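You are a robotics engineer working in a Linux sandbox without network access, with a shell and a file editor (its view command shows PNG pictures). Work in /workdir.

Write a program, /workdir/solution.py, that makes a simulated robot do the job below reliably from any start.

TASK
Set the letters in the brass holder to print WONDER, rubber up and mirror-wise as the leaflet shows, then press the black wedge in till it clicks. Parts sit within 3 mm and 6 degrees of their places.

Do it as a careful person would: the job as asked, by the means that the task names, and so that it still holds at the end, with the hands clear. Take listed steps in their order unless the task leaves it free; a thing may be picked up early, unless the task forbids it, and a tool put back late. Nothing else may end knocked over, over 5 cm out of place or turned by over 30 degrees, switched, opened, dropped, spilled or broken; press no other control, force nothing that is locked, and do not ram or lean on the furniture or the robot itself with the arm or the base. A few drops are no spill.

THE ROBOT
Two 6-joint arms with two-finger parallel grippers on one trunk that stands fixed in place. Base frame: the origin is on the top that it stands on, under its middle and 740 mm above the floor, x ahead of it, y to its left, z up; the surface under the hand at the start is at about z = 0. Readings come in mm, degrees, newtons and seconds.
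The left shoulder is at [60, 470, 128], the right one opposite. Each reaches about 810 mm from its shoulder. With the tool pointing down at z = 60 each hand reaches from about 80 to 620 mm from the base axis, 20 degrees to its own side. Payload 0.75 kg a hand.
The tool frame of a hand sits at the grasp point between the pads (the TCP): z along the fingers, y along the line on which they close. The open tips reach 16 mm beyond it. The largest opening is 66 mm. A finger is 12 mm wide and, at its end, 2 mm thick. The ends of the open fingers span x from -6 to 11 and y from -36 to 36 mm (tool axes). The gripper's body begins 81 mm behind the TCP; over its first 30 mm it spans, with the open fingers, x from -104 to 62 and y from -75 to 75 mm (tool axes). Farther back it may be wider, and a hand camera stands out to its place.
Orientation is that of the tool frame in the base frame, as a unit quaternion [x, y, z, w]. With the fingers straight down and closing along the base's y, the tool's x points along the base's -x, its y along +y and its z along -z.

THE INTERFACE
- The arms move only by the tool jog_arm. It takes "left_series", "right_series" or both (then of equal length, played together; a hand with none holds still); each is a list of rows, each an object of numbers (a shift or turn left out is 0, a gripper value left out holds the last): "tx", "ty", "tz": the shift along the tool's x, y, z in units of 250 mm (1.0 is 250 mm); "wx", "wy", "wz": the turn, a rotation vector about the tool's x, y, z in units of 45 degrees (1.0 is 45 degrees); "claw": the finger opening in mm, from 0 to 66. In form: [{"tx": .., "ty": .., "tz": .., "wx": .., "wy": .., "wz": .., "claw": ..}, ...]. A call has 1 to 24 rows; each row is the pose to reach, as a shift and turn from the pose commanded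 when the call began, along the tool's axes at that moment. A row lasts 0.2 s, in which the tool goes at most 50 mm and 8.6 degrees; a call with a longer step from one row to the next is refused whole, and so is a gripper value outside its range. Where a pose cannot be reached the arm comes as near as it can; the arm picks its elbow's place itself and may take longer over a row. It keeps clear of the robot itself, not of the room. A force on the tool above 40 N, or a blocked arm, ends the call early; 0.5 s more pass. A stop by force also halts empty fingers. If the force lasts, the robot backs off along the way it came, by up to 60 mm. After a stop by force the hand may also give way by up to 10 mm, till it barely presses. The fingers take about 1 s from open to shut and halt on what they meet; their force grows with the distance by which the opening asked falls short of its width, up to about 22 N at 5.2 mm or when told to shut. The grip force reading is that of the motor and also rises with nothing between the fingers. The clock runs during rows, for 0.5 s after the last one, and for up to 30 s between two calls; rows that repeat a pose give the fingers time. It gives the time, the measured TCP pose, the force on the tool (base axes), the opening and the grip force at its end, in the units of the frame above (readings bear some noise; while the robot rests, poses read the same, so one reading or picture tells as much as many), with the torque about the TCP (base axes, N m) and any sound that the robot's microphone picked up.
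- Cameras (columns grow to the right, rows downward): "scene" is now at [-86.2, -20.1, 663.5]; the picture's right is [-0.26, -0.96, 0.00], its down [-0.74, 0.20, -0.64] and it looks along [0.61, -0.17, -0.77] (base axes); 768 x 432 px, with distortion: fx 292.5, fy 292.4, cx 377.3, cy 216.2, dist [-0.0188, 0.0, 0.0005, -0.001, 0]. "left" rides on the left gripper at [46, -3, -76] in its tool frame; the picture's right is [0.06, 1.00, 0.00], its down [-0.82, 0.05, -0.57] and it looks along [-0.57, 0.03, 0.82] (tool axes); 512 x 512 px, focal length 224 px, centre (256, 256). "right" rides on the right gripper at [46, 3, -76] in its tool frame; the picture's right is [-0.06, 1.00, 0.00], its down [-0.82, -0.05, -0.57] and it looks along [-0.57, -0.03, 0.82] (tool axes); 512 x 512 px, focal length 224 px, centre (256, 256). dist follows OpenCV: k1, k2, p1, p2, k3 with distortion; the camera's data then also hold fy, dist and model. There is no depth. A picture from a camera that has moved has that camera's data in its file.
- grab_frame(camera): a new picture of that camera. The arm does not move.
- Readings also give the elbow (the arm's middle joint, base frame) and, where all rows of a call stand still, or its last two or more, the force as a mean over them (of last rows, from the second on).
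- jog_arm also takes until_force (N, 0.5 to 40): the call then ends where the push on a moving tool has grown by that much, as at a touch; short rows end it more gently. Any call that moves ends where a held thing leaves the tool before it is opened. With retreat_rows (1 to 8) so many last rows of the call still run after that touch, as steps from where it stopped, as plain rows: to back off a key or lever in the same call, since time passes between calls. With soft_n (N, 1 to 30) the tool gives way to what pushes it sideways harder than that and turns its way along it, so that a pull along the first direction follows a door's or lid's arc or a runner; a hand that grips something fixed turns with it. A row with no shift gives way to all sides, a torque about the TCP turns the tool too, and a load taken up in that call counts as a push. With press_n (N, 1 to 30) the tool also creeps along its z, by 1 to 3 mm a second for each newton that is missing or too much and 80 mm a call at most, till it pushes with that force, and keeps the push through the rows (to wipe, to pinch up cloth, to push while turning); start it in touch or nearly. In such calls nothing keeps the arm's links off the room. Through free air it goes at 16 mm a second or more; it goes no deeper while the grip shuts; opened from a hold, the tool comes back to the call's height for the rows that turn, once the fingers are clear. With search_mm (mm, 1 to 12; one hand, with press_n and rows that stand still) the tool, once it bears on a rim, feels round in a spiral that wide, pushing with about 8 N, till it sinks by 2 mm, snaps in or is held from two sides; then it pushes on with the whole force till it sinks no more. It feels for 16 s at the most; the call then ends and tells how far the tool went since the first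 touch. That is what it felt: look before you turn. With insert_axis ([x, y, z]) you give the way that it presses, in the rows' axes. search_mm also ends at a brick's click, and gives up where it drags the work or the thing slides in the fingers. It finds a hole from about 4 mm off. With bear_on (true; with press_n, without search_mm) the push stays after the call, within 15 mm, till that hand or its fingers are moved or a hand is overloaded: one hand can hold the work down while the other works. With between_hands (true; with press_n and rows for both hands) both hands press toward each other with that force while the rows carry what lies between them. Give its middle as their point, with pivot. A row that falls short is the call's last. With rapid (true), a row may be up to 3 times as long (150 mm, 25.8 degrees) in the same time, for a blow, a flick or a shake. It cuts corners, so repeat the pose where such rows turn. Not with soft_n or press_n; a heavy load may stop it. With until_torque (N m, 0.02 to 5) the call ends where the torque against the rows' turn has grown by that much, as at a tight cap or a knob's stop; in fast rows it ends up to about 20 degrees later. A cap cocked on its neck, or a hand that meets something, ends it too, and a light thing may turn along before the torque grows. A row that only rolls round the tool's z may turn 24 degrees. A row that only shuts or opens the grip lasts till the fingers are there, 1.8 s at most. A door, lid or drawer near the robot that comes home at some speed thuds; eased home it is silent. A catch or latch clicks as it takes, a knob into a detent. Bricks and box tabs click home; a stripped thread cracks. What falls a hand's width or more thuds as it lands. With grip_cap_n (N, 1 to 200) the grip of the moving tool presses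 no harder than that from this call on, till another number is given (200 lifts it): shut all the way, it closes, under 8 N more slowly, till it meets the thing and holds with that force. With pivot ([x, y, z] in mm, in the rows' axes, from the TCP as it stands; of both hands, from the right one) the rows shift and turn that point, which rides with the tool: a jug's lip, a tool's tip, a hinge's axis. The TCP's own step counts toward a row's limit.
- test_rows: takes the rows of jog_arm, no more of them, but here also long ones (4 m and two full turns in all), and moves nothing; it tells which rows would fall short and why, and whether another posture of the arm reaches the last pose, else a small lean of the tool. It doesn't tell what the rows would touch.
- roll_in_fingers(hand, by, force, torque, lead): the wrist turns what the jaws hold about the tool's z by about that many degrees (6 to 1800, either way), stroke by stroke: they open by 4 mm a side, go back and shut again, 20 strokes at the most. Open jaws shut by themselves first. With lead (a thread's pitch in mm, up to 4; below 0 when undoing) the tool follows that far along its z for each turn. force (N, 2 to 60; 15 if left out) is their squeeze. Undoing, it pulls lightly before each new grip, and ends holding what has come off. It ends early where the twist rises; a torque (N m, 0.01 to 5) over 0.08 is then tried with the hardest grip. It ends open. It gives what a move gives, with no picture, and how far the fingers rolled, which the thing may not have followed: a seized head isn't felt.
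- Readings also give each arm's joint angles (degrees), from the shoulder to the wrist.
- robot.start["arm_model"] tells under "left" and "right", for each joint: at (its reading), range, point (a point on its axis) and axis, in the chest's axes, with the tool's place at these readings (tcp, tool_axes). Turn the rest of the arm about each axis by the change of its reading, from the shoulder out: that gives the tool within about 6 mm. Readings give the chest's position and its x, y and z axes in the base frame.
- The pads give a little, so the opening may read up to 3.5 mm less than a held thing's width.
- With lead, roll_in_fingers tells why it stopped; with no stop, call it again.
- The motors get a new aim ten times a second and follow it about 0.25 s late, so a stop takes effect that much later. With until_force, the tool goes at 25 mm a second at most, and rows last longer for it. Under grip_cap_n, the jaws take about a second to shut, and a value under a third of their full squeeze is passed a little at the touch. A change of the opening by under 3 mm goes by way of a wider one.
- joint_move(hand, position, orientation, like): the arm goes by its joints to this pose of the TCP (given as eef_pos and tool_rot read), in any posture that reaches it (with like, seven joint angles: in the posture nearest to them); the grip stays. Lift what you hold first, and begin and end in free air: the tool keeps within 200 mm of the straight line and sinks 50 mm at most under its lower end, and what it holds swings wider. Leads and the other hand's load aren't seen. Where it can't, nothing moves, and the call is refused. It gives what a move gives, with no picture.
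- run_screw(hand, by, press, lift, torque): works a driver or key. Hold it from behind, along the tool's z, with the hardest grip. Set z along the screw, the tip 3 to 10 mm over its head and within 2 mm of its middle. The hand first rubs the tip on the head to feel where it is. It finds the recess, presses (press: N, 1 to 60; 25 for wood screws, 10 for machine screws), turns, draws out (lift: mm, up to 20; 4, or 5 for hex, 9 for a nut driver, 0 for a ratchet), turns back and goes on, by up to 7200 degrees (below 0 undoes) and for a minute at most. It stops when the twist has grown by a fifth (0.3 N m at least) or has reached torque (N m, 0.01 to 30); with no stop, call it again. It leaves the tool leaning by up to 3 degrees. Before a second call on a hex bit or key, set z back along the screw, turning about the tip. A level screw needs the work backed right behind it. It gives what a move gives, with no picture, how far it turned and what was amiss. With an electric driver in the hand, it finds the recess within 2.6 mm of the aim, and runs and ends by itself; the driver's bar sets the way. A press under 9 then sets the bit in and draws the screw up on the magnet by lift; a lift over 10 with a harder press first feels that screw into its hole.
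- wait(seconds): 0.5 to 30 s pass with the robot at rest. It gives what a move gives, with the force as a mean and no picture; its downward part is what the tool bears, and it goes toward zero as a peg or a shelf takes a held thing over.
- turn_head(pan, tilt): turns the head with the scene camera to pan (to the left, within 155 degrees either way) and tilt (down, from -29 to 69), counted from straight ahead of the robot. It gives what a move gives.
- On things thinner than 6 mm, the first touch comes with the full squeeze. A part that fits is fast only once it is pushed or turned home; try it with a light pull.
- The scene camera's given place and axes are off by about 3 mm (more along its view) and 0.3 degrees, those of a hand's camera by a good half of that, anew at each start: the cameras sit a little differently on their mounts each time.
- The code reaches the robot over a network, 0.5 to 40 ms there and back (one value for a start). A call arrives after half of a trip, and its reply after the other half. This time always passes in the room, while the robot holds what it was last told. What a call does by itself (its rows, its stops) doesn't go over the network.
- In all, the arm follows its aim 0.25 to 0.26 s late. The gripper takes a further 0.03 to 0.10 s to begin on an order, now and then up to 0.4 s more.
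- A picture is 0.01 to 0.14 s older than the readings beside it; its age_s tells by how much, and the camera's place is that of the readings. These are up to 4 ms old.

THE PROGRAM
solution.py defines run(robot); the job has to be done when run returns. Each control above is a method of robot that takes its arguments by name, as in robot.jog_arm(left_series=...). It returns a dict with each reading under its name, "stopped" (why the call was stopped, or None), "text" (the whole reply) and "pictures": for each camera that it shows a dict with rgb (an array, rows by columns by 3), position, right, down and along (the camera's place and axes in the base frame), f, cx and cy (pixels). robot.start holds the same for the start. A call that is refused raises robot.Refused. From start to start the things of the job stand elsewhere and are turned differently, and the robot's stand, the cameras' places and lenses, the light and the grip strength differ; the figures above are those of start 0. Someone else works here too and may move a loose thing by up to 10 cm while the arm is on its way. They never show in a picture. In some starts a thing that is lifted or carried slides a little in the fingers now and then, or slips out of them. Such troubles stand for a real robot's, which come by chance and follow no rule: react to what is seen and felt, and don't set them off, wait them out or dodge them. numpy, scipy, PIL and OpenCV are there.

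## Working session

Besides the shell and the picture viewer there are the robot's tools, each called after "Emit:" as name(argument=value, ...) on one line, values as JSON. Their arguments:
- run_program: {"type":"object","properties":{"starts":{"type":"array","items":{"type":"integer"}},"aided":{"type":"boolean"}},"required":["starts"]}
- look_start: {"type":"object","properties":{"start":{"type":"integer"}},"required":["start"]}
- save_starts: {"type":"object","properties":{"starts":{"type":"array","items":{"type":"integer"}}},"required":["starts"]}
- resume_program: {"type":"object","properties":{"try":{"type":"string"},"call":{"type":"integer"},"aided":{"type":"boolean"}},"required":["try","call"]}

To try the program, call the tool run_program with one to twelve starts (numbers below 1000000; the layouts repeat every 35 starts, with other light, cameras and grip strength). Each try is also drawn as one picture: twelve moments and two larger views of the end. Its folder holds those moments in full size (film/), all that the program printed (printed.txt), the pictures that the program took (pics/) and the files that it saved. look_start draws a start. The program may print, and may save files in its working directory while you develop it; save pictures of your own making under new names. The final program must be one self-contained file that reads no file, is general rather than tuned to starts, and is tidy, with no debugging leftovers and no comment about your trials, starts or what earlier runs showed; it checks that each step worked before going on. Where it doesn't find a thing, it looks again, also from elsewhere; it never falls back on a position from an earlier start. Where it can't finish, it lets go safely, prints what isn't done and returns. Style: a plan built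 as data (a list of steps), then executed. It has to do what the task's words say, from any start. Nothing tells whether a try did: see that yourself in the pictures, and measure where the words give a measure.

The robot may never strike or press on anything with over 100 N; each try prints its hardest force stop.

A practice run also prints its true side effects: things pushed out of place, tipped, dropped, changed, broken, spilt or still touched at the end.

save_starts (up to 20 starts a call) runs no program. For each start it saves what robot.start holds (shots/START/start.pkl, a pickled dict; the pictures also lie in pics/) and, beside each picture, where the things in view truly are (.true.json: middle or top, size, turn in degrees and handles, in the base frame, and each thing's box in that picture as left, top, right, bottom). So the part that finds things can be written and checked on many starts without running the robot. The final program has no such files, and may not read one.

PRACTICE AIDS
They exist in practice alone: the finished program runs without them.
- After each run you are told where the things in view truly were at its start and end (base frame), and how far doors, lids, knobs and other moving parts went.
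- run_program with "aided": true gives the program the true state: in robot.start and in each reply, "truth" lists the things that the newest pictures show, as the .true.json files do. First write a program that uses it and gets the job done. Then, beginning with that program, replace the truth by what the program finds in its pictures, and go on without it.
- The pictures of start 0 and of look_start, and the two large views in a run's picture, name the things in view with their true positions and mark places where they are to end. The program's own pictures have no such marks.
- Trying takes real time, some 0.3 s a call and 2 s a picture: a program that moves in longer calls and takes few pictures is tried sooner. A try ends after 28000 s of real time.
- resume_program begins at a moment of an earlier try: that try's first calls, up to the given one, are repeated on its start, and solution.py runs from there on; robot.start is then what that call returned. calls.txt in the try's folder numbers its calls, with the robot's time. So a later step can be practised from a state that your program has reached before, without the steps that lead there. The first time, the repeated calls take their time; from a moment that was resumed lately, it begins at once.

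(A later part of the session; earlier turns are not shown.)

```bash
cd /workdir && wc -l parts/* && cat parts/p5*
```

```text
  189 parts/p1.py
  380 parts/p2.py
  178 parts/p3.py
  538 parts/p4.py
  583 parts/p5.py
 1868 total


# ---------------------------------------------------------------------------------------- the job

HOVER = 58.0                                     # a carried piece's foot over the holder's base
ENTRY_SIDE, ENTRY_ROLL = 3.5, 5.0                # a piece enters with one edge of its foot first
SLIDES = sorted(itertools.product((0, 4, -4, 8, -8), (0, 6), (0, 16, -16, 32, -32)),
                key=lambda slide: np.abs(slide) @ (4, 2, 1))     # in the fingers: x, z and pitch
EMPTY = 3.0                                      # the opening of fingers that are shut on nothing
ATTEMPTS = 10


class Job:
    def __init__(self, robot):
        self.robot, self.sounds = robot, []
        self.arms = {hand: Arm(robot, hand, self.sounds) for hand in SIDE}
        self.room, self.arm = Room(self.arms), self.arms["left"]
        self.held, self.hold = None, None        # the piece in the hand, and the tool's pose on it
        self.direct = False                      # whether this hold is the one to set it with
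        self.entry = 1                           # the side of the channel to enter from
        self.stale = False                       # whether things may have moved since the survey

    # ------------------------------------------------------------------------------------ moving

    def travel(self, goal, claw=None):
        arm = self.arm
        opening = max(arm.value("grip_width"), claw or 0)
        arm.follow(self.room.route(arm.hand, goal, opening), claw)
        self.check_grip()

    def rise(self, height):
        tool = self.arm.tool()
        self.arm.glide(lifted(self.arm.hand, tool, height), lifted(self.arm.hand, tool, height / 2))

    def park(self):
        home = upright(395, SHOULDER[self.arm.hand][1], 0, 230) @ DOWN
        if apart(home, self.arm.tool()) > 30:
            self.travel(home)

    def use(self, hand):
        """Give the table to one arm."""
        if hand != self.arm.hand:
            self.park()
            self.arm = self.arms[hand]
            self.arm.adrift = True               # a stop of one arm resets the other's command too

    def open_fingers(self):
        self.arm.grip(min(self.arm.value("grip_width") + 13, WIDE))

    def release(self):
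        """Ease off, let go and lift the hand away."""
        self.arm.glide(self.arm.tool())
        self.open_fingers()
        self.held = None
        self.rise(55)

    def check_grip(self):
        if self.held and self.arm.value("grip_width") < EMPTY:
            raise Trouble(f"the {self.held} has left the fingers")

    # ----------------------------------------------------------------------------------- looking

    def survey(self):
        """Look over the table with the head, the arms out of the way."""
        self.park()
        for pan, tilt in ((-20, 62), (0, 66), (-40, 58)):
            self.robot.turn_head(pan=pan, tilt=tilt)
            picture = self.robot.grab_frame(camera="scene")["pictures"]["scene"]
            if self.room.survey(View(picture, camera_pose(picture))):
                break
        if self.room.holder is None:
            raise Trouble("the holder is not in sight")
        self.stale = False

    def level(self, view, place, spread):
        """Learn the hand's tilt from a thing that lies flat; gives that thing's true pose."""
        spread = place[:3, :3] @ np.diag(np.square(spread)) @ place[:3, :3].T
        return self.arm.learn(view, righting(place), spread) @ place

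    def study(self):
        """Take a picture with the hand and note the loose pieces in it."""
        view = self.arm.look()
        for _, fit in self.room.read(view, self.arm.tilt_doubt())[:1]:
            distance = np.linalg.norm(view.camera[:3, 3] - carry(fit.pose, (0, 0, RUBBER_TOP)))
            if distance < 200:
                self.level(view, fit.pose, ((distance / 140) ** 2, (distance / 140) ** 2, 100))
        return view, self.room.notice(view, self.arm.tilt_doubt())

    def visit(self, point, distance, **options):
        """Bring a hand's camera over a point; tells whether that can be done."""
        found = self.room.viewpoint(self.arm, point, distance, **options)
        if found:
            self.use(found[0])
            self.travel(found[1], 60)
        return bool(found)

    def find(self, name):
        """Look at the unknown things, into the holder and then all over, till a piece is found."""
        for search, *how in ((self.search_table, 160), (self.search_holder,),
                             (self.search_table, 130), (self.search_table, 160, True)):
            if name not in self.room.pieces:
                if self.stale:
                    self.survey()
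                search(name, *how)
                self.stale = name not in self.room.pieces
        if name not in self.room.pieces:
            raise Trouble(f"the {name} is nowhere to be seen")

    def search_table(self, name, distance, all_over=False):
        """Look at one spot after the other; a tumbled piece counts only where none stands."""
        room, visited, fallen = self.room, [], []
        shades = room.shades * all_over
        while name not in room.pieces:
            spots = [spot for spot in room.strangers()
                     if all(np.linalg.norm(spot - done) > 20 for done in visited)]
            if not spots and (fallen or not shades):
                break
            spots.sort(key=lambda spot: (spot[1] > 150, apart(pose(spot), self.arm.tool())))
            visited.append((spots or shades).pop(0))
            if self.visit(visited[-1] + (0, 0, 12), distance):
                view, patches = self.study()
                tilt = self.arm.tilt_doubt()
                fits = [view.make_out(SHAPES[name], lying(name, spot, RESTS[1:]), tilt, 0.7)
                        for spot in patches * (name in room.touched - {WEDGE})
                        if view.shows(spot, 15)]
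                fallen += filter(None, fits)
        if name not in room.pieces and fallen:
            room.note(name, max(fallen, key=weight_of).pose)

    def search_holder(self, name):
        """Look at the holder from two sides, and take off a piece that has fallen onto it."""
        room, view = self.room, self.view_holder()
        if name in room.touched and name not in room.pieces:
            traces, first = room.traces(view, name), direction(room.holder[:3, 3], view.camera)
            traces *= room.traces(self.view_holder(lambda way: way @ first < 0.9), name)
            if traces.max() > 0.3 and name not in room.pieces:
                level = NEAR_HOLDER[:, 2] == NEAR_HOLDER[np.argmax(traces), 2]
                point = NEAR_HOLDER[level & (traces > 0.7 * traces.max())].mean(0)
                self.grab(name, carry(room.holder, point))

    def view_wedge(self):
        """Look at the wedge along its depth, as only this shows which of its ends is tapered."""
        room = self.room
        for _ in range(3):
            depth = room.pieces[WEDGE][:3, 1]
            if not self.visit(room.middle(WEDGE), 135, suits=lambda way: abs(way @ depth) > 0.42):
                return
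            room.lose(WEDGE)
            self.study()
            if WEDGE in room.pieces and abs(room.pieces[WEDGE][:3, 1] @ depth) > 0.8:
                return
            self.find(WEDGE)

    def sight_piece(self, view, name, guess):
        """The exact pose of a loose piece that lies about where it is thought to."""
        whole = view.make_out(SHAPES[name], [guess], self.arm.tilt_doubt(), 0.7)
        fit = whole or view.make_out(TOPS[name], [guess], self.arm.tilt_doubt(), 0.55)
        if not fit:
            self.room.lose(name)
            raise Trouble(f"the {name} is not where it was")
        doubt = 1 if whole and name != WEDGE else 4
        piece = self.level(view, fit.pose, doubt + 100 * np.round(abs(fit.pose[2, :3])))
        return turned(piece, righting(piece), SHAPES[name].middle + 9 * piece[2, :3])

    def sight_hold(self, view, on_brass=False):
        """See how the piece sits in the fingers; tells whether that could be made out."""
        name, free, fits = self.held, abs(self.hold[:3, 1]), []
        blind, piece = view.blind * (name == WEDGE), inverse(self.hold)
        before = view.tool @ piece
        if on_brass and name == WEDGE:
            self.sight_wedge(view)
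            return True
        if on_brass and view.fit(TOPS[name], before, [0.01] * 6, (2,), blind).share > 0.68:
            return True
        for x, z, pitch in SLIDES:
            guess = view.tool @ shift(x, 0, z + 12) @ turn(y=pitch) @ shift(z=-12) @ piece
            fit = view.fit(SHAPES[name], guess, np.r_[1 + 7 * free, 4 - 3 * free], blind=blind,
                           on_brass=on_brass)
            legible = name != WEDGE and carry(inverse(fit.pose), view.camera[:3, 3])[2] > 55
            score = (fit.share + (view.reads(name, fit.pose) if legible else 0.75)
                     - angle_between(before, fit.pose) / 150)
            fits.append((score, fit))
            if score > 1.62:
                break
        score, fit = max(fits, key=lambda pair: pair[0])
        if fit.share < 0.55 or score < 1.15:
            return False
        self.hold = inverse(fit.pose) @ view.tool
        return True

    def sight_wedge(self, view):
        """Before dark things the held wedge shows little more than how far it has slid down."""
        fits = []
        for play, z in itertools.product((0.01, 1.5), (0, 2.5, 5, 7.5)):
            guess = view.tool @ inverse(self.hold) @ shift(z=-z)
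            fit = view.fit(SHAPES[WEDGE], guess, (0.01, play, 0.01, play, 0.01, 1.5), (2, 2))
            fits.append((fit.share - play / 8 - z / 50, fit))
        score, fit = max(fits, key=lambda pair: pair[0])
        if score > 0.5:
            self.hold = inverse(fit.pose) @ view.tool

    def sight_holder(self, view, search=True):
        """Find the holder in a hand's picture, or without a search, only trim its pose."""
        room, blind, tilt = self.room, view.blind.copy(), self.arm.tilt_doubt()
        by_row = bool(self.held)                 # a piece is set by the row, wherever that stands
        guess, shape = room.holder, FilledHolder(len(room.row[:LETTERS]), room.slack, by_row)
        if self.held:
            view.cover(blind, carry(view.tool @ inverse(self.hold), SHAPES[self.held].corners))
        shows_roll = search and len(room.row) > 1
        roll = max(tilt, 1.5) if shows_roll else 0.3 * tilt
        if search:
            places = nudges(guess, range(-24, 25, 6), range(-24, 25, 3), range(-9, 10, 3))
            alongs, spread = sorted(range(-30, 31, 5), key=abs), (roll, tilt, 5, 5, 5, 5)
        else:
            places = nudges(guess, [0], range(-6, 7), [0])
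            alongs, spread = [0], (roll, tilt, 2, 1, 5, 3)
        found = view.best_outline(shape, places, blind, 4)
        found, fits = found @ shift(carry(inverse(found), guess[:3, 3])[0]), []
        for x in alongs:
            fit = view.fit(shape, found @ shift(x), spread, (8, 6, 4, 3, 2, 2), blind)
            legibility = room.legibility(view, fit.pose, blind) if by_row else 0.5
            merit = (fit.share + min(fit.across, 6) / 30 + legibility / 2
                     - np.square((fit.pose - found)[:3, 3] / (60, 60, 40)).sum())
            fits.append((merit, fit))
            if merit > 1.39:
                break
        _, fit = max(fits, key=lambda pair: pair[0])
        if not search and fit.count < 8 and (fit.share > 0.6 or not fit.count):
            return
        if fit.share < 0.6 or search and (fit.count < 20 or fit.across < 4):
            self.stale = search
            raise Trouble("the holder is not where it was")
        doubt = max(1, 70 / fit.count) ** 2
        holder = self.level(view, fit.pose, (1.5 * doubt if shows_roll else 100, doubt, 100))
        near = np.clip(carry(inverse(holder), view.camera[:3, 3])[0], -60, 60)
        room.holder = turned(holder, righting(holder), (near, 0, RIM))

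    def view_holder(self, suits=None):
        """A picture of the whole holder from above."""
        headings = yaw_of(self.room.holder) + np.array([90, -90, 65, -65, 115, -115])
        middle = carry(self.room.holder, (0, 0, RIM))
        if not self.visit(middle, 190, headings=headings, suits=suits):
            raise Trouble("no hand gets over the holder")
        view = self.arm.look()
        self.sight_holder(view)
        self.room.notice(view, self.arm.tilt_doubt())
        return view

    def shortfall(self, view, letter):
        """How far from its place a picture shows a letter of the row; None if it is not there."""
        seat = self.room.holder @ shift(slot(letter), 0, FLOOR)
        places = nudges(seat, np.arange(-4, self.room.slack + 14, 0.5), (-1.5, 0, 1.5), [0])
        matches = [view.reads(letter, place) for place in places]
        if max(matches) > 0.55:
            return carry(inverse(seat), places[np.argmax(matches), :3, 3])[0]
        return None

    # ---------------------------------------------------------------------------------- handling

    def pick(self, name):
        """Take a piece up; where it lies otherwise than planned for, only note how."""
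        room = self.room
        if any(room.in_holder(spot, 40) for spot in room.strangers()):
            self.view_holder()
        self.find(name)
        if name == WEDGE and name in room.touched:
            self.view_wedge()
        planned = room.pieces[name]
        way = room.best_pick(name, planned)
        if way is None:
            if self.visit(room.middle(name), 130):
                self.study()
            else:
                room.forget(name)
            raise Trouble(f"no hand gets at the {name}")
        hand, hold, self.direct = way
        self.use(hand)
        arm, width = self.arm, grasp_width(name, hold)
        room.failed.append((hand, planned @ hold))
        self.travel(lifted(hand, planned @ hold, LOOK_HEIGHT), width + 13)
        view, _ = self.study()
        if name not in room.pieces:
            self.stale = True
            raise Trouble(f"the {name} is no longer there")
        piece = room.pieces[name]
        if name in TWO_WAY and angle_between(piece, planned) > 90:
            piece = piece @ turn(z=180)
        if apart(piece, planned) > 30 or angle_between(piece, planned) > 20:
            return
        piece = self.sight_piece(view, name, piece)
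        if room.table_strain(hand, name, piece, hold, leeway=8) == np.inf:
            return
        arm.settle(raised(hand, piece @ hold, LAST_LOOK), 2.5, 2)
        piece = self.sight_piece(arm.look(), name, piece)
        room.touched.add(name)
        if arm.settle(piece @ hold, 1.3, 4) > 4.5:
            raise Trouble(f"the fingers do not get round the {name}")
        if not self.take(name, piece, width + 5):
            room.lose(name)
            raise Trouble(f"the fingers do not close on the {name}")
        room.forget(name)
        self.direct &= self.sight_hold(arm.look()) and arm.value("grip_width") > DEPTH - 5

    def grab(self, name, point):
        """Try to lift whatever lies at a point near the holder, and leave it on the table."""
        room = self.room
        if not (way := room.best_grab(name, point)):
            return
        hand, piece, hold = way
        self.use(hand)
        room.failed.append((hand, piece @ hold))
        self.travel(self.lookout(lifted(hand, piece @ hold, 55)), WIDE)
        piece = inverse(room.holder) @ piece
        self.sight_holder(self.arm.look())
        piece = room.holder @ piece
        self.arm.settle(lifted(hand, piece @ hold, 45), 2.5, 2)
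        if (all(self.arm.settle(raised(hand, piece @ hold, z), 1.3, 3) < 4 for z in (20, 10, 0))
                and self.take(name, piece, HOLDER_WIDTH - 2)):
            self.direct = False
            self.put_down()
            room.lose(name)
        else:
            self.rise(55)

    def take(self, name, piece, widest):
        """Shut the fingers; if what they meet is not too wide for the piece, lift it."""
        arm, before = self.arm, self.arm.value("grip_width")
        hold = inverse(piece) @ arm.tool()
        arm.grip(0)
        if not EMPTY < arm.value("grip_width") < widest:
            arm.grip(before)
            return False
        self.held, self.hold = name, gripped(name, hold, arm.value("grip_width"))
        self.room.failed.clear()
        self.rise(60)
        self.check_grip()
        return True

    def put_down(self):
        """Stand the held piece on a free part of the table, from where it can be set."""
        arm, name = self.arm, self.held
        goal = self.room.stopover(arm.hand, name, self.hold, arm.tool() @ inverse(self.hold))
        if goal is None:
            raise Trouble(f"there is no room to put the {name} down")
        self.travel(lifted(arm.hand, goal @ self.hold, 45))
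        sure = self.sight_hold(arm.look())
        top = 7 if sure else 17
        arm.settle(shift(z=top) @ goal @ self.hold, 2, 3)
        for z in np.arange(top - 7, -15, -2.5):
            height = arm.tool()[2, 3]
            arm.push(shift(z=z) @ goal @ self.hold)
            if height - arm.tool()[2, 3] < 1.2 and self.bears():
                break
        self.check_grip()
        self.room.note(name, goal)
        self.room.stopovers.append(name)
        if not sure:
            self.room.lose(name)
        self.release()

    def lookout(self, tool):
        """The least shift along the holder that has the camera over an end of it or of the row."""
        arm, room, options = self.arm, self.room, []
        marks = [(x * HOLDER_LENGTH / 2, 0, RIM) for x in (-1, 1)]
        marks += [(row_end(count) + room.slack, 0, FLOOR + RUBBER_TOP)
                  for count in {0, len(room.row[:LETTERS])} if room.row]
        for x in range(-120, 121, 5):
            place = within_reach(arm.hand, shift(*x * room.holder[:3, 0]) @ tool)
            camera = inverse(room.holder) @ place @ arm.mount
            _, down, along = carry(inverse(camera), marks).T
            off_centre = abs(np.degrees(np.arctan2(down, along)) + 36)
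            off_centre[:2] += 100 * (camera[0, 3] * np.array([-1, 1]) > HOLDER_LENGTH / 2 - 6)
            options.append((max(off_centre.min(), 5) + abs(x) / 25, place))
        return next((place for _, place in sorted(options, key=lambda option: option[0])
                     if room.strain(arm.hand, [place], DEPTH, FIXED) < 2.5), tool)

    def insert(self, setting):
        """Bring the held piece over the channel, let it down and close it up to the row."""
        arm, room, name = self.arm, self.room, self.held

        def at(z, y=0.0, roll=0.0, x=setting.entry):
            foot = shift(x, self.entry * y, z) @ turn(x=self.entry * roll)
            return room.holder @ foot @ setting.facing @ self.hold

        def look(search):
            view = arm.look()
            if not self.sight_hold(view, on_brass=True):
                self.direct = False
                raise Trouble(f"the {name} does not sit right in the fingers")
            self.sight_holder(view, search)

        self.travel(self.lookout(at(HOVER)))
        look(True)
        if not room.setting(arm.hand, name, self.hold, leeway=8):
            return
        arm.settle(at(HOVER - 6), 2, 2)
        arm.settle(at(RIM + 7, ENTRY_SIDE, ENTRY_ROLL), 2, 2)
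        if self.foot()[2] > RIM + 13:
            raise Trouble(f"something is in the way of the {name}")
        look(False)
        arm.settle(at(RIM + 4, ENTRY_SIDE, ENTRY_ROLL), 1, 4)
        self.direct = name != WEDGE              # a wedge that jams is taken up afresh
        self.enter(at)
        if name == WEDGE:
            self.press_home()
        else:
            self.close_up(at, setting.end)
            self.check_grip()
        room.slack = (setting.end - slot(name)) * (name != WEDGE)
        room.row.append(name)
        self.release()

    def enter(self, at):
        """Dip one edge of the foot into the channel, slide to the far wall, straighten and sink."""
        arm, name = self.arm, self.held
        for deeper in (0, 2, 4):
            arm.push(at(RIM - 3 - deeper, ENTRY_SIDE, ENTRY_ROLL))
            if self.foot()[2] < RIM - 2 or self.bears():
                break
        height = self.foot()[2] - 0.7
        side = np.inf
        for beyond in (1.5, 4, 7, 10):
            arm.push(at(height, -beyond, ENTRY_ROLL))
            before, side = side, self.entry * self.foot()[1]
            if side < 1.6 or side < 3.2 and before - side < 1:
                break
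        side, roll, stride = side - 1, 0.7 * ENTRY_ROLL, 3.5
        for _ in range(7):
            height = self.foot()[2]
            arm.push(at(max(height - stride, FLOOR - 1), side, roll))
            sunk, side = height - self.foot()[2], self.entry * self.foot()[1]
            if self.foot()[2] < FLOOR + 2 or sunk < 1.5 and self.bears() and not roll:
                break
            roll, stride = 0, 4.5 if self.bears() else 7
        highest = FLOOR + (6 if name == WEDGE else 4.5)
        if self.foot()[2] > highest:
            self.sight_hold(arm.look(), on_brass=True)
        if self.foot()[2] > highest and not self.latched():
            self.entry = -self.entry
            raise Trouble(f"the {name} does not go down into the channel")

    def close_up(self, at, end):
        """Push the held letter along the channel, and the row before it."""
        _, side, height = self.foot() * (1, self.entry, 1)
        for beyond in (3.5, 7, 11):
            if self.foot()[0] > end + 2.5:
                self.arm.push(at(height + 1, side, x=self.foot()[0]),
                              at(height + 1, side, x=end - beyond))
        if self.foot()[2] > height + 1.5:
            self.arm.push(at(height, side, x=self.foot()[0] - 1))

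    def press_home(self):
        """Press the held wedge down, harder and harder, till it clicks and stays in when let go."""
        arm = self.arm
        for _ in range(3):
            tool = arm.tool()
            for depth in np.arange(2, 18, 1.5):
                if not self.latched() and not self.bears(22):
                    arm.push(shift(z=-depth) @ tool)
            self.open_fingers()
            if self.latched():
                return
            arm.settle(shift(*2 * self.room.holder[:2, 0], 1) @ tool, 1, 3)     # away from the row
            self.hold = self.hold @ inverse(tool) @ arm.tool()
            arm.grip(0)
        raise Trouble("the wedge does not click")

    def latched(self):
        """Whether the wedge has been heard to click in, and not to come loose since."""
        heard = " ".join(self.sounds)
        return heard.rfind("snap") > heard.rfind("pop")

    def bears(self, force=4.5):
        return self.arm.value("force")[2] > force

    def foot(self):
        """Where the held piece's foot is in the holder's frame."""
        return (inverse(self.room.holder) @ self.arm.tool() @ inverse(self.hold))[:3, 3]

    def recover(self):
        """Get the hand into free air, and make sure of what it holds."""
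        if self.held == WEDGE and self.latched():
            self.open_fingers()
            self.room.row = list(ROW)
        if self.held in self.room.row:
            self.release()
        if self.held and self.arm.value("grip_width") < EMPTY:
            self.open_fingers()
            self.room.lose(self.held)
            self.held, self.stale = None, True
        if self.arm.tool()[2, 3] < 80:
            self.rise(90 - self.arm.tool()[2, 3])

    # ------------------------------------------------------------------------------------- steps

    def take_stock(self):
        """Clear the view, find the holder and see which of its ends takes the wedge."""
        for hand in SIDE:
            self.use(hand)
            self.park()
            if not self.arm.calibrate():
                raise Trouble(f"the {hand} camera does not show its fingers")
        self.survey()
        view = self.view_holder()
        patch = np.array(list(itertools.product(range(-4, 5), range(-4, 5), [FLOOR])))
        plain, marked = (view.sample(view.channels[..., YELLOW], carry(
            self.room.holder, patch + (x, 0, 0))).mean() for x in (-MARK, MARK))
        if min(plain, marked) > 0.6 * max(plain, marked):
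            raise Trouble("the wedge's place does not show in the holder")
        if plain < marked:
            self.room.holder = self.room.holder @ turn(z=180)

    def set_piece(self, name):
        """Bring the row as far as this piece, and see that it is right."""
        room = self.room
        for _ in range(16):
            if self.stale:
                self.survey()
            if name in room.row:
                return self.check_row()
            if not self.held:
                self.pick(ROW[len(room.row)])
            elif self.direct and (setting := room.setting(self.arm.hand, self.held, self.hold, 8)):
                self.insert(setting)
            else:
                self.put_down()
        raise Trouble(f"the {name} cannot be brought to the holder")

    def check_row(self):
        """See that the pieces are there and leave room; if not, the last one is to be set again."""
        room, view = self.room, self.view_holder()
        if WEDGE in room.row and not self.latched():
            room.lose(room.row.pop())
            raise Trouble("the wedge has come loose")
        for letter in room.row[:LETTERS]:
            if view.shows(carry(room.seat(letter), (0, 0, GLYPH_TOP)), 9):
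                short = self.shortfall(view, letter)
                if short is None or short > most_slack(room.row[-1]) + 4.5:
                    room.lose(room.row.pop())
                    raise Trouble(f"the {letter} is not in its place")
                if letter == room.row[-1]:
                    room.slack = max(0.0, short)

    def let_go(self):
        """Leave off safely: nothing in the hand, and the hand out of the way."""
        for action in (self.recover, self.put_down, self.park):
            try:
                if self.held or action != self.put_down:
                    action()
            except (Trouble, self.robot.Refused) as trouble:
                print(f"While letting go: {trouble}.")


Step = namedtuple("Step", "words action arguments", defaults=[()])
PLAN = [
    Step("find the holder and the wedge's place in it", Job.take_stock),
    *(Step(f"set the {name}", Job.set_piece, (name,)) for name in ROW[:LETTERS]),
    Step("press the wedge in till it clicks", Job.set_piece, (WEDGE,)),
    Step("take the hands away", Job.park),
]


def carry_out(job, step):
    """Try a step until it has worked; tells whether it has."""
    for attempt in range(ATTEMPTS):
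        try:
            if attempt:
                job.recover()
            step.action(job, *step.arguments)
            return True
        except (Trouble, job.robot.Refused) as trouble:
            print(f"Trying to {step.words}: {trouble}.")
    return False


def run(robot):
    job = Job(robot)
    for number, step in enumerate(PLAN):
        if not carry_out(job, step):
            job.let_go()
            print("Not done: " + "; ".join(left.words for left in PLAN[number:]) + ".")
            return
    print("WONDER is set and the wedge has clicked.")
```

```bash
cd /workdir && cat parts/p1.py parts/p2.py
```

```text
"""Set the rubber letters of WONDER into the brass holder and lock them with the wedge.

Lengths are in mm, angles in degrees, poses are 4 x 4 matrices in the base frame.  A piece's own
frame has its origin under its foot, z up and x along the line of type.  The holder's x points to
the end that takes the wedge, so a piece that is set has the holder's axes.
"""
import itertools
from collections import namedtuple

import cv2
import numpy as np
from scipy.ndimage import gaussian_filter1d, maximum_filter
from scipy.spatial.transform import Rotation

# ------------------------------------------------------------------------------------- the things

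WEDGE = "wedge"
ROW = ("R", "E", "D", "N", "O", "W", WEDGE)      # from the holder's plain end, as in the leaflet
LETTERS = ROW.index(WEDGE)
WIDTH = {"W": 27.0, "O": 21.6, "N": 19.7, "D": 18.0, "E": 14.9, "R": 16.2, "A": 23.0, "S": 13.6,
         WEDGE: 14.0}
TWO_WAY = ("O", "N", "S", WEDGE)                 # the same after half a turn
DEPTH = 22.0
WOOD_TOP, RUBBER_TOP, GLYPH_TOP = 26.8, 29.35, 31.0
WEDGE_TOP, WEDGE_TAPER, WEDGE_FOOT = 28.0, 8.0, 7.5
HOLDER_LENGTH, HOLDER_WIDTH, SOLE, FLOOR, RIM = 154.0, 39.1, 1.0, 11.0, 23.0
CHANNEL_END, MARK = 66.7, 58.0                   # the dark mark on the floor is the wedge's place
GAP = 7.0                                        # between the row and a letter that is let down

GLYPH_ART = """
@GLYPHS@
"""
GLYPHS = {letter: np.array([[".-+#".index(c) / 3 for c in line.split()[i]]
                            for line in block.splitlines()], np.float32)
          for letters, block in zip(("WOND", "ERAS"), GLYPH_ART.strip().split("\n\n"))
          for i, letter in enumerate(letters)}


def row_end(count):
    """Where along the holder a closed-up row of so many pieces ends."""
    return -CHANNEL_END + sum(WIDTH[name] for name in ROW[:count])


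def slot(name):
    """Where the middle of a piece belongs along the holder."""
    return row_end(ROW.index(name)) + WIDTH[name] / 2 + (name == WEDGE)


def most_slack(name):
    """How far a row that ends with this piece may stop short, and leave room for the next one."""
    return max(0.0, CHANNEL_END - row_end(ROW.index(name) + 2) - 2 * GAP)


class Trouble(Exception):
    """A step did not come out as it should."""


# ------------------------------------------------------------------------------------------ poses

def pose(position=(0, 0, 0), rotation=None):
    matrix = np.eye(4)
    matrix[:3, 3] = position
    if rotation is not None:
        matrix[:3, :3] = rotation
    return matrix


def spin(vector):
    return Rotation.from_rotvec(vector, degrees=True).as_matrix()


def spin_of(rotation):
    return Rotation.from_matrix(rotation[:3, :3]).as_rotvec(degrees=True)


def shift(x=0.0, y=0.0, z=0.0):
    return pose((x, y, z))


def turn(x=0.0, y=0.0, z=0.0):
    return pose(rotation=spin((x, y, z)))


def upright(x, y, yaw, z=0.0):
    return shift(x, y, z) @ turn(z=yaw)


def inverse(matrix):
    return pose(-matrix[:3, :3].T @ matrix[:3, 3], matrix[:3, :3].T)


def carry(matrix, points):
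    return np.asarray(points) @ matrix[:3, :3].T + matrix[:3, 3]


def yaw_of(matrix):
    return np.degrees(np.arctan2(matrix[1, 0], matrix[0, 0]))


def lean_of(matrix):
    return np.degrees(np.arccos(np.clip(matrix[2, 2], -1, 1)))


def righting(place, axis=2):
    """The least turn that brings a face of a block square to an axis: flat, for the vertical."""
    normal = place[:3, np.argmax(abs(place[axis, :3]))]
    sine = np.cross(normal * np.sign(normal[axis]), np.eye(3)[axis])
    return np.degrees(sine / np.sinc(np.arcsin(np.linalg.norm(sine)) / np.pi))


def turned(place, vector, point):
    """A pose turned in the base frame about one of its own points."""
    pivot = pose(carry(place, point))
    return pivot @ turn(*vector) @ inverse(pivot) @ place


def angle_between(a, b):
    return np.linalg.norm(spin_of(inverse(a) @ b))


def nudges(place, xs, ys, yaws):
    """A pose shifted along its own level axes and turned about the vertical, in all these ways."""
    frame = upright(*place[:2, 3], yaw_of(place))
    grid = np.array(list(itertools.product(xs, ys, yaws)), float)
    moves = np.tile(np.eye(4), (len(grid), 1, 1))
    moves[:, :3, :3], moves[:, :2, 3] = spin(grid[:, 2:] * (0, 0, 1)), grid[:, :2]
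    return frame @ moves @ inverse(frame) @ place


def wrap(angle, period=360):
    return (angle + period / 2) % period - period / 2


def apart(a, b):
    """Level distance between two poses."""
    return np.hypot(*(a[:2, 3] - b[:2, 3]))


def direction(point, place):
    """The unit vector from a point toward a pose."""
    return (place[:3, 3] - point) / np.linalg.norm(place[:3, 3] - point)


def between(a, b, part):
    return pose(a[:3, 3] + part * (b[:3, 3] - a[:3, 3]),
                a[:3, :3] @ spin(part * spin_of(inverse(a) @ b)))


# ------------------------------------------------------------------------------------- kinematics

SIDE = {"left": 1, "right": -1}
SHOULDER = {hand: np.array([60.0, 470.0 * side, 128.0]) for hand, side in SIDE.items()}
UPPER_ARM, FOREARM, HAND_LENGTH = np.array([59.55, 0.0, 300.0]), 300.0, 199.8
JOINT_RANGE = np.array([[-175, -104, 2, -175, -105, -175], [175, 70, 178, 175, 126, 175]])
FLANGE = np.array([[0.0, 0.0, 1.0], [0.0, 1.0, 0.0], [-1.0, 0.0, 0.0]])
DOWN = turn(y=180)                               # fingers down, the camera looking along +x
Chain = namedtuple("Chain", "tool axes points")


def forward(hand, joints):
    """The tool's pose, and each joint's axis and place.  Both arms count as the right one."""
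    links = ((2, (0, 0, 0)), (1, UPPER_ARM), (1, (FOREARM, 0, 0)), (0, (0, 0, 0)),
             (1, (0, 0, 0)), (0, (HAND_LENGTH, 0, 0)))
    place, rotation, axes, points = SHOULDER[hand], np.eye(3), [], []
    for angle, (axis, link) in zip(np.subtract(joints, (0, 0, 90, 0, 0, 0)), links):
        axes.append(rotation[:, axis])
        points.append(place)
        rotation = rotation @ spin(np.eye(3)[axis] * angle)
        place = place + rotation @ link
    return Chain(pose(place, rotation @ FLANGE), np.array(axes), np.array(points))


def joints_for(hand, tool):
    """The joint angles for a tool pose; out of reach, those of the stretched arm."""
    wrist = tool[:3, 3] - HAND_LENGTH * tool[:3, 2] - SHOULDER[hand]
    span, upper = np.linalg.norm(wrist), np.linalg.norm(UPPER_ARM)
    cosines = ((upper ** 2 + span ** 2 - FOREARM ** 2) / (2 * upper * span),
               (upper ** 2 + FOREARM ** 2 - span ** 2) / (2 * upper * FOREARM))
    at_shoulder, at_elbow = np.degrees(np.arccos(np.clip(cosines, -1, 1)))
    crook, swing, rise = np.degrees(np.arctan2((UPPER_ARM[0], wrist[1], wrist[2]),
                                               (UPPER_ARM[2], wrist[0], np.hypot(*wrist[:2]))))
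    shoulder, elbow = 90 - rise - at_shoulder - crook, 180 - at_elbow + crook
    forearm = spin((0, 0, swing)) @ spin((0, shoulder + elbow - 90, 0))
    m = forearm.T @ tool[:3, :3] @ FLANGE.T
    wrist_joints = np.arctan2((m[1, 0], np.hypot(m[0, 1], m[0, 2]), m[0, 1]),
                              (-m[2, 0], m[0, 0], m[0, 2]))
    return np.r_[swing, shoulder, elbow, np.degrees(wrist_joints)]


# ----------------------------------------------------------------------------------------- vision

RED, YELLOW, DARK, GREY = range(4)               # what sets a thing off; GREY: lighter or darker
CHANNELS = np.array([[1, -1.4, 0.4], [0, 1, -1], [-1 / 3] * 3, [1 / 3] * 3], np.float32)
TABLE, BLACK = 140, 72                           # the latter is darker than any shadow
BRASS = 0.42                                     # yellower than any wood
FAR = 1.5                                        # pixels by which an edge is missed altogether
FINGER_OUTLINE = np.array([[15.3, 19.3, -20], [8.17, 0.48, 18.24], [-1.29, -0.22, 16.34],
                           [-14.5, 3.45, -20]])
# Of the edge points: the share met, their count, those not on lines along x, and the mean miss.
Fit = namedtuple("Fit", "pose share count across miss")


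class Solid:
    """Stacked rectangles (width, depth, z) of one colour; an open end adjoins another solid."""

    def __init__(self, channel, rings, bottom=True, top=True, seam=None, x=0.0):
        self.channel, self.seam = channel, seam
        self.corners = np.array([(x + sx * w / 2, sy * d / 2, z) for w, d, z in rings
                                 for sx, sy in ((1, -1), (1, 1), (-1, 1), (-1, -1))])
        last = len(self.corners) - 4
        self.faces = [(r + i, r + (i + 1) % 4, r + 4 + (i + 1) % 4, r + 4 + i)
                      for r in range(0, last, 4) for i in range(4)]
        self.faces += [(3, 2, 1, 0)] * bottom + [tuple(range(last, last + 4))] * top
        a, b, c = (self.corners[[face[i] for face in self.faces]] for i in range(3))
        self.normals = np.cross(b - a, c - b)
        self.offsets = (self.normals * a).sum(1)

    def outline(self, eye):
        """The edges round the faces in sight, running one way; if grey, also those between."""
        edges = {(face[i], face[(i + 1) % 4]) for i in range(4)
                 for face in itertools.compress(self.faces, self.normals @ eye > self.offsets)}
        return [(self.corners[i], self.corners[j], self.channel) for i, j in sorted(edges)
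                if ((j, i) not in edges or self.channel == GREY and i < j)
                and not self.corners[i, 2] == self.corners[j, 2] == self.seam]


class Shape:
    def __init__(self, *solids):
        self.solids = solids
        self.corners = np.vstack([solid.corners for solid in solids])
        self.middle = (self.corners.min(0) + self.corners.max(0)) / 2

    def outline(self, eye):
        return [edge for solid in self.solids for edge in solid.outline(eye)]

    def resting(self, rotation, x, y, z=0.0):
        """Its pose when it rests at height z, turned so, with its middle over x, y."""
        middle, lowest = carry(rotation, self.middle), carry(rotation, self.corners)[:, 2].min()
        return shift(x - middle[0], y - middle[1], z - lowest) @ rotation


class FilledHolder(Shape):
    """The holder and the rubber of its letters, with or without the ends of the row."""

    def __init__(self, count, slack, row_ends):
        length, self.row_ends = row_end(count) + CHANNEL_END, row_ends
        rings = [(length, DEPTH, FLOOR + z) for z in (WOOD_TOP, RUBBER_TOP)]
        rubber = Solid(RED, rings, x=slack + length / 2 - CHANNEL_END)
        super().__init__(*HOLDER.solids, *[rubber] * (count > 0))

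    def outline(self, eye):
        """The holder's end faces mirror the table, so only their upper edges count."""
        return [(a, b, channel) for a, b, channel in super().outline(eye)
                if a[0] != b[0] or (self.row_ends if channel == RED else a[2] == b[2] == RIM)]


class Fingers:
    """The outline of both fingers in the tool's frame."""
    middle = np.zeros(3)

    def __init__(self, opening):
        one = FINGER_OUTLINE + (0, opening / 2, 0)
        self.sides = one, one * (1, -1, 1)

    def outline(self, _eye):
        return [(a, b, DARK) for line in (self.sides[0], self.sides[1][::-1])
                for a, b in zip(line, line[1:])]


def stamp_shape(width):
    return Shape(Solid(YELLOW, [(width, DEPTH, 0), (width, DEPTH, WOOD_TOP)], top=False,
                       seam=WOOD_TOP),
                 Solid(RED, [(width, DEPTH, WOOD_TOP), (width, DEPTH, RUBBER_TOP)], bottom=False))


SHAPES = {letter: stamp_shape(WIDTH[letter]) for letter in GLYPHS}
TOPS = {letter: Shape(shape.solids[-1]) for letter, shape in SHAPES.items()}
WEDGE_RINGS = [(WEDGE_FOOT, DEPTH, 0), (WIDTH[WEDGE], DEPTH, WEDGE_TAPER),
               (WIDTH[WEDGE], DEPTH, WEDGE_TOP)]
SHAPES[WEDGE] = Shape(Solid(DARK, WEDGE_RINGS))
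TOPS[WEDGE] = Shape(Solid(GREY, WEDGE_RINGS, seam=WEDGE_TAPER))      # for before other dark things
HOLDER = Shape(Solid(YELLOW, [(HOLDER_LENGTH, HOLDER_WIDTH, z) for z in (SOLE, RIM)]))


def remap(image, pixels):
    grid = np.float32(pixels).reshape(len(pixels), -1, 2)
    values = cv2.remap(image, grid, None, cv2.INTER_LINEAR, borderMode=cv2.BORDER_REPLICATE)
    return values.reshape(pixels.shape[:-1] + image.shape[2:])


def likeness(a, b):
    a, b = a - a.mean(), b - b.mean()
    return float((a * b).sum() / (np.linalg.norm(a) * np.linalg.norm(b) + 1e-9))


def spread_of(place, tilt):
    """How far a guess at a resting piece may be off, about and along its own axes."""
    up = abs(place[2, :3])
    return np.r_[tilt + (6 - tilt) * up, 4 + up]


def weight_of(fit):
    return (FAR - fit.miss) * fit.count ** 0.2


def lying(name, point, rests):
    """The poses of a piece that rests in one of these ways at a point, turned anyhow."""
    return [SHAPES[name].resting(turn(z=yaw) @ rest, *point[:2])
            for rest in rests for yaw in range(0, 180 if abs(rest[2, 2]) > 0.5 else 360, 12)]


def camera_pose(picture):
    axes = np.array([picture["right"], picture["down"], picture["along"]]).T
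    return pose(picture["position"], Rotation.from_matrix(axes).as_matrix())


class View:
    """A picture, balanced so that the table is a middle grey, and its camera's pose."""

    def __init__(self, picture, camera):
        self.camera = camera
        self.focal = np.array([picture["f"], picture.get("fy", picture["f"])])
        self.centre = np.array([picture["cx"], picture["cy"]]) - 0.5
        rgb = np.float32(picture["rgb"])
        if "dist" in picture:
            lens = np.eye(3)
            lens[[0, 1], [0, 1]], lens[:2, 2] = self.focal, self.centre
            rgb = cv2.undistort(rgb, lens, np.array(picture["dist"], float))
        lit = rgb[::4, ::4].reshape(-1, 3)
        lit = lit[lit.min(1) > 0.55 * np.percentile(lit.min(1), 85)]
        tint = np.median(lit / lit.mean(1, keepdims=True), 0)
        self.rgb = np.float32(rgb * TABLE / (tint * np.median(lit.mean(1))))
        self.channels = self.rgb @ CHANNELS.T
        soft = cv2.GaussianBlur(self.channels, (0, 0), 0.8)
        self.grey = soft[..., GREY]
        self.redness = soft[..., RED] / (self.grey + 20)
        self.yellowness = soft[..., YELLOW] / (self.grey + 20)
        self.warmth = self.redness + 1.4 * self.yellowness
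        darkness = 0.5 - self.grey / (2 * TABLE)
        self.tints = np.clip(np.dstack([self.redness, self.yellowness, darkness, darkness]), 0, 0.5)
        self.blind = np.ones(rgb.shape[:2], np.uint8)
        self.blind[5:-5, 5:-5] = 0

    def project(self, points):
        local = carry(inverse(self.camera), points)
        return self.focal * local[..., :2] / np.maximum(local[..., 2:], 5) + self.centre

    def drop(self, pixels, z):
        """The points at height z that these pixels show."""
        flat = (np.asarray(pixels, float) - self.centre) / self.focal
        rays = np.concatenate([flat, np.ones_like(flat[..., :1])], -1) @ self.camera[:3, :3].T
        eye = self.camera[:3, 3]
        return eye + rays * (z - eye[2]) / np.minimum(rays[..., 2:], -1e-3)

    def cover(self, mask, points, margin=4):
        """Paint the outline of a convex thing into a mask."""
        hull = cv2.convexHull(np.int32(np.clip(self.project(points), -4000, 4000)))
        cv2.fillConvexPoly(mask, hull, 1)
        if margin:
            cv2.polylines(mask, [hull], True, 1, 2 * margin)
        return mask

    def hide_fingers(self, tool, opening):
        for side in Fingers(opening).sides:
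            outer, tip, heel, inner = self.project(carry(tool, side))
            away = np.sign(outer[0] - tip[0]) * 600
            edge = np.int32([outer + (away, -70), outer, tip, heel, heel + 8 * (inner - heel),
                             outer + (away, 600)])
            cv2.fillPoly(self.blind, [edge], 1)
            cv2.polylines(self.blind, [edge], True, 1, 7)
        self.blind[470:] = 1

    def hidden(self, pixels, blind=None):
        blind = self.blind if blind is None else blind
        pixels = np.int32(np.clip(pixels + 0.5, 0, np.array(blind.shape[::-1]) - 1))
        return blind[pixels[..., 1], pixels[..., 0]] > 0

    def sample(self, image, points):
        return remap(image, self.project(points))

    def edge_points(self, shape, place, blind, spacing=5):
        """Points along the outline in view: in the shape's frame, their direction and channel."""
        found = [np.zeros((0, 7))]
        for a, b, channel in shape.outline(carry(inverse(place), self.camera[:3, 3])):
            part = np.linspace(0, 1, 60)
            pixels = self.project(carry(place, a + np.outer(part, b - a)))
            run = np.r_[0, np.cumsum(np.minimum(np.hypot(*np.diff(pixels, axis=0).T), 30))]
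            count = int((run[-1] - 4) / spacing)
            if count > 0:
                part = np.interp(2 + (np.arange(count) + 0.5) * (run[-1] - 4) / count, run, part)
                way = np.r_[(b - a) / np.linalg.norm(b - a), channel]
                found.append(np.c_[a + np.outer(part, b - a), np.tile(way, (count, 1))])
        found = np.vstack(found)
        found = found[~self.hidden(self.project(carry(place, found[:, :3])), blind)]
        return found[:, :3], found[:, 3:6], np.int32(found[:, 6])

    def find_edges(self, place, points, ways, channels, reach, on_brass):
        """Seek each edge across its line, where its channel falls off toward the outside."""
        pixels = self.project(carry(place, points))
        along = self.project(carry(place, points + 0.1 * ways)) - pixels
        along /= np.linalg.norm(along, axis=1, keepdims=True) + 1e-9
        outward = along[:, ::-1] * (-1, 1)
        steps = np.arange(-reach - 2, reach + 2.01, 0.25)
        grid = (pixels[:, None, None] + steps[:, None, None] * outward[:, None, None]
                + np.arange(-2, 3)[:, None] * along[:, None, None])
        index = np.arange(len(points))
        profile = remap(self.channels, grid).mean(2)[index, :, channels]
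        dull = points[:, 2] == SOLE              # the holder's sides are much paler than its rim
        profile[dull] = np.minimum(profile[dull], 24)
        fall = -4 * gaussian_filter1d(profile, 2.4, axis=1, order=1)[:, 7:-7]
        either_way = (channels == GREY) | on_brass & (channels == YELLOW)
        fall[either_way] = abs(fall[either_way])
        steps, middle = steps[8:-8], fall[:, 1:-1]
        peaks = np.where((middle > fall[:, :-2]) & (middle >= fall[:, 2:]), middle, 0)
        best = np.argmax(peaks * np.exp(-0.5 * (steps / reach) ** 2), 1)
        a, b, c = (fall[index, best + i] for i in range(3))
        offset = steps[best] + 0.125 * (a - c) / np.minimum(a - 2 * b + c, -1e-6)
        clear = peaks[index, best] > np.where(channels >= DARK, 7, 3)
        return pixels + np.where(clear, offset, 0)[:, None] * outward, outward, clear

    def fit(self, shape, guess, spread, reaches=(6, 4, 3, 2, 2), blind=None, on_brass=False):
        """Lay a shape's outline on the picture's edges.

        spread tells how far the guess may be off: turns about, then shifts along its own axes.
        """
        def moved(change):
            rotation = spin(change[:3])
            return guess @ pose(shape.middle + change[3:] - rotation @ shape.middle, rotation)

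        change, firmness = np.zeros(6), np.diag(np.power(spread, -2.0))
        for reach in reaches:
            points, ways, channels = self.edge_points(shape, moved(change), blind)
            if len(points) < 4:
                return Fit(guess, 0.0, 0, 0, FAR)
            edges, outward, clear = self.find_edges(moved(change), points, ways, channels, reach,
                                                    on_brass)

            def misses(change):
                return ((self.project(carry(moved(change), points)) - edges) * outward).sum(1)

            slopes = np.array([misses(change + 0.01 * step) - misses(change - 0.01 * step)
                               for step in np.eye(6)]).T / 0.02
            for scale in (reach / 2, reach / 3, reach / 4):
                miss = misses(change)
                weighed = slopes.T * clear / (1 + (miss / scale) ** 2) ** 2 / (0.2 * reach) ** 2
                change = change - np.linalg.solve(weighed @ slopes + firmness,
                                                  weighed @ miss + firmness @ change)
        miss = np.where(clear, np.minimum(abs(misses(change)), FAR), FAR)
        met = miss < 1.0
        return Fit(moved(change), met.mean(), met.sum(), met[abs(ways[:, 0]) < 0.5].sum(),
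                   miss.mean())

    def contrasts(self, shape, places, blind, gap):
        """For poses round the middle one, how sharply a shape's colours lie inside its outline."""
        guess = places[len(places) // 2]
        points, ways, channels = self.edge_points(shape, guess, np.zeros_like(self.blind), 7)
        if not len(points):
            return np.zeros(len(places))
        ends = np.einsum("nij,kpj->knpi", places[:, :3, :3], np.array([points, points + ways]))
        pixels, ahead = self.project(ends + places[:, None, :3, 3])
        outward = (ahead - pixels)[..., ::-1] * (-1, 1)
        outward *= gap / (np.linalg.norm(outward, axis=-1, keepdims=True) + 1e-9)
        seen = ~self.hidden(pixels, blind)
        step = remap(self.tints, pixels - outward) - remap(self.tints, pixels + outward)
        step = step[:, np.arange(len(points)), channels]
        step = np.where(channels == GREY, abs(step), step)
        return (step * seen).sum(1) / (seen.sum(1) + 0.15 * len(points))

    def best_outline(self, shape, places, blind=None, gap=2.5):
        """Of poses round the middle one, that which suits the picture best."""
        distance = np.linalg.norm(places[:, :3, 3] - places[len(places) // 2, :3, 3], axis=1)
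        scores = self.contrasts(shape, places, blind, gap)
        return places[np.argmax((scores + 1e-6) * (400 - distance))]

    def blobs(self, mask, least):
        """The pixels of each connected patch of a mask."""
        _, labels, stats, _ = cv2.connectedComponentsWithStats(np.uint8(mask))
        return [np.argwhere(labels[y:y + h, x:x + w] == i)[:, ::-1] + (x, y)
                for i, (x, y, w, h, area) in enumerate(stats) if i and area >= least]

    def cluttered(self):
        """The blind pixels, and those of dark things much larger than the wedge."""
        radius = self.focal[0] * 32 / self.camera[2, 3]
        core = cv2.distanceTransform(np.uint8(self.grey < BLACK + 9), cv2.DIST_L2, 5) > radius
        return self.blind | (cv2.distanceTransform(np.uint8(~core), cv2.DIST_L2, 5) < radius + 3)

    def things(self, where, least):
        """The patches of wood and rubber, and the small black patches beside them."""
        brass = cv2.erode(np.uint8(self.yellowness > 0.5), np.ones((3, 3)))
        where = where & (cv2.dilate(brass, np.ones((9, 9))) == 0)
        warm, taken = self.blobs(where & (self.warmth > 0.25), least), self.cluttered()
        for pixels in warm:
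            self.cover(taken, self.drop(pixels, 0), 3)
        thin = np.ones((1 + 2 * int(self.focal[0] * 3 / self.camera[2, 3]),) * 2)
        black = np.uint8(where & (taken == 0) & (self.grey < BLACK))
        return warm, self.blobs(cv2.morphologyEx(black, cv2.MORPH_OPEN, thin), least)

    def ground(self):
        """The point of the table behind each pixel."""
        return self.drop(np.moveaxis(np.indices(self.grey.shape)[::-1], 0, -1), 0)

    def shows(self, point, radius=0.0):
        """Whether what lies round a point is in the clear, and seen from steeply above."""
        ray = self.camera[:3, 3] - point
        around = point + radius * np.array([[1, 0, 0], [0, 1, 0], [-1, 0, 0], [0, -1, 0]])
        return np.hypot(*ray[:2]) < 1.1 * ray[2] and not self.hidden(self.project(around)).any()

    def face(self, place, width, z=GLYPH_TOP - 0.3):
        """The ink on a stamp's top, laid out like the glyphs."""
        ticks = (np.arange(14) - 6.5) / 16
        points = np.stack(np.broadcast_arrays(ticks * width, -ticks[:, None] * DEPTH, z), -1)
        return -self.sample(self.rgb, carry(place, points))[..., 0]

    def reads(self, letter, place):
        return likeness(self.face(place, WIDTH[letter]), GLYPHS[letter])

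    def label(self, letter, place):
        """How much better index letters show on the y sides of a stamp than on its x sides."""
        eye, marks = carry(inverse(place), self.camera[:3, 3]), 0.0
        for axis, sign in ((1, 1), (0, -1)):
            half = (WIDTH[letter], DEPTH)[axis] / 2
            slant = (abs(eye[axis]) - half) / np.linalg.norm(eye)
            if slant > 0.15:
                points = np.zeros((15, 15, 3))
                points[..., axis] = np.sign(eye[axis]) * half
                points[..., 1 - axis] = np.linspace(-5, 5, 15)
                points[..., 2] = np.linspace(9, 22, 15)[:, None]
                wood = self.sample(self.grey, carry(place, points))
                marks += sign * (wood.std(1).mean() / wood.mean() - 0.04)
        return marks

    def rubber_tops(self):
        """Guesses at the pose of each red top: (pose, extent along x, extent along y)."""
        red = cv2.morphologyEx(np.uint8(self.redness > 0.26), cv2.MORPH_CLOSE, np.ones((5, 5)))
        for pixels in self.blobs(red, 60):
            points = self.drop(pixels, RUBBER_TOP - 0.6)
            (x, y), (a, b), yaw = cv2.minAreaRect(np.float32(points[:, :2]))
            if 10 < min(a, b) and max(a, b) < 38 and self.hidden(pixels).mean() < 0.15:
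                yield upright(x, y, yaw), a, b

    def read_stamp(self, top, a, b, tilt):
        """Which letter a red top shows: (letter, fit), or None."""
        guesses = []
        for quarter, letter in itertools.product(range(4), GLYPHS):
            if quarter < 2 or letter not in TWO_WAY:
                place, (along, across) = top @ turn(z=90 * quarter), ((a, b), (b, a))[quarter % 2]
                misfit = abs(np.log(along / across * DEPTH / WIDTH[letter]))
                guesses.append((self.reads(letter, place) - misfit, letter, place))
        results = []
        for _, letter, place in sorted(guesses, key=lambda guess: -guess[0])[:4]:
            fit = self.fit(SHAPES[letter], place, spread_of(place, tilt), (4, 3, 2, 2))
            match = self.reads(letter, fit.pose)
            if match > 0.68 and fit.share > 0.55:
                hint = np.clip(self.label(letter, fit.pose), -0.05, 0.05) * (letter == "O")
                results.append((match + 0.2 * fit.share + hint, letter, fit))
        return max(results, key=lambda result: result[0])[1:] if results else None

    def make_out(self, shape, guesses, tilt, least):
        """The fit of a piece near one of these poses, if it meets the least share; else None."""
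        blind, ticks, peaks = self.cluttered(), np.linspace(-13.5, 13.5, 19), []
        for guess in guesses:
            places = nudges(guess, ticks, ticks, [0])
            scores = self.contrasts(shape, places, blind, 2)
            best = scores == maximum_filter(scores.reshape(len(ticks), -1), 5).ravel()
            peaks += zip(scores[best], places[best])
        fits = [self.fit(shape, place, spread_of(place, tilt), (4, 3, 2, 2), blind)
                for _, place in sorted(peaks, key=lambda peak: -peak[0])[:10]]
        fit = max(fits, key=weight_of)
        return fit if fit.share > least and fit.count > 6 else None
```

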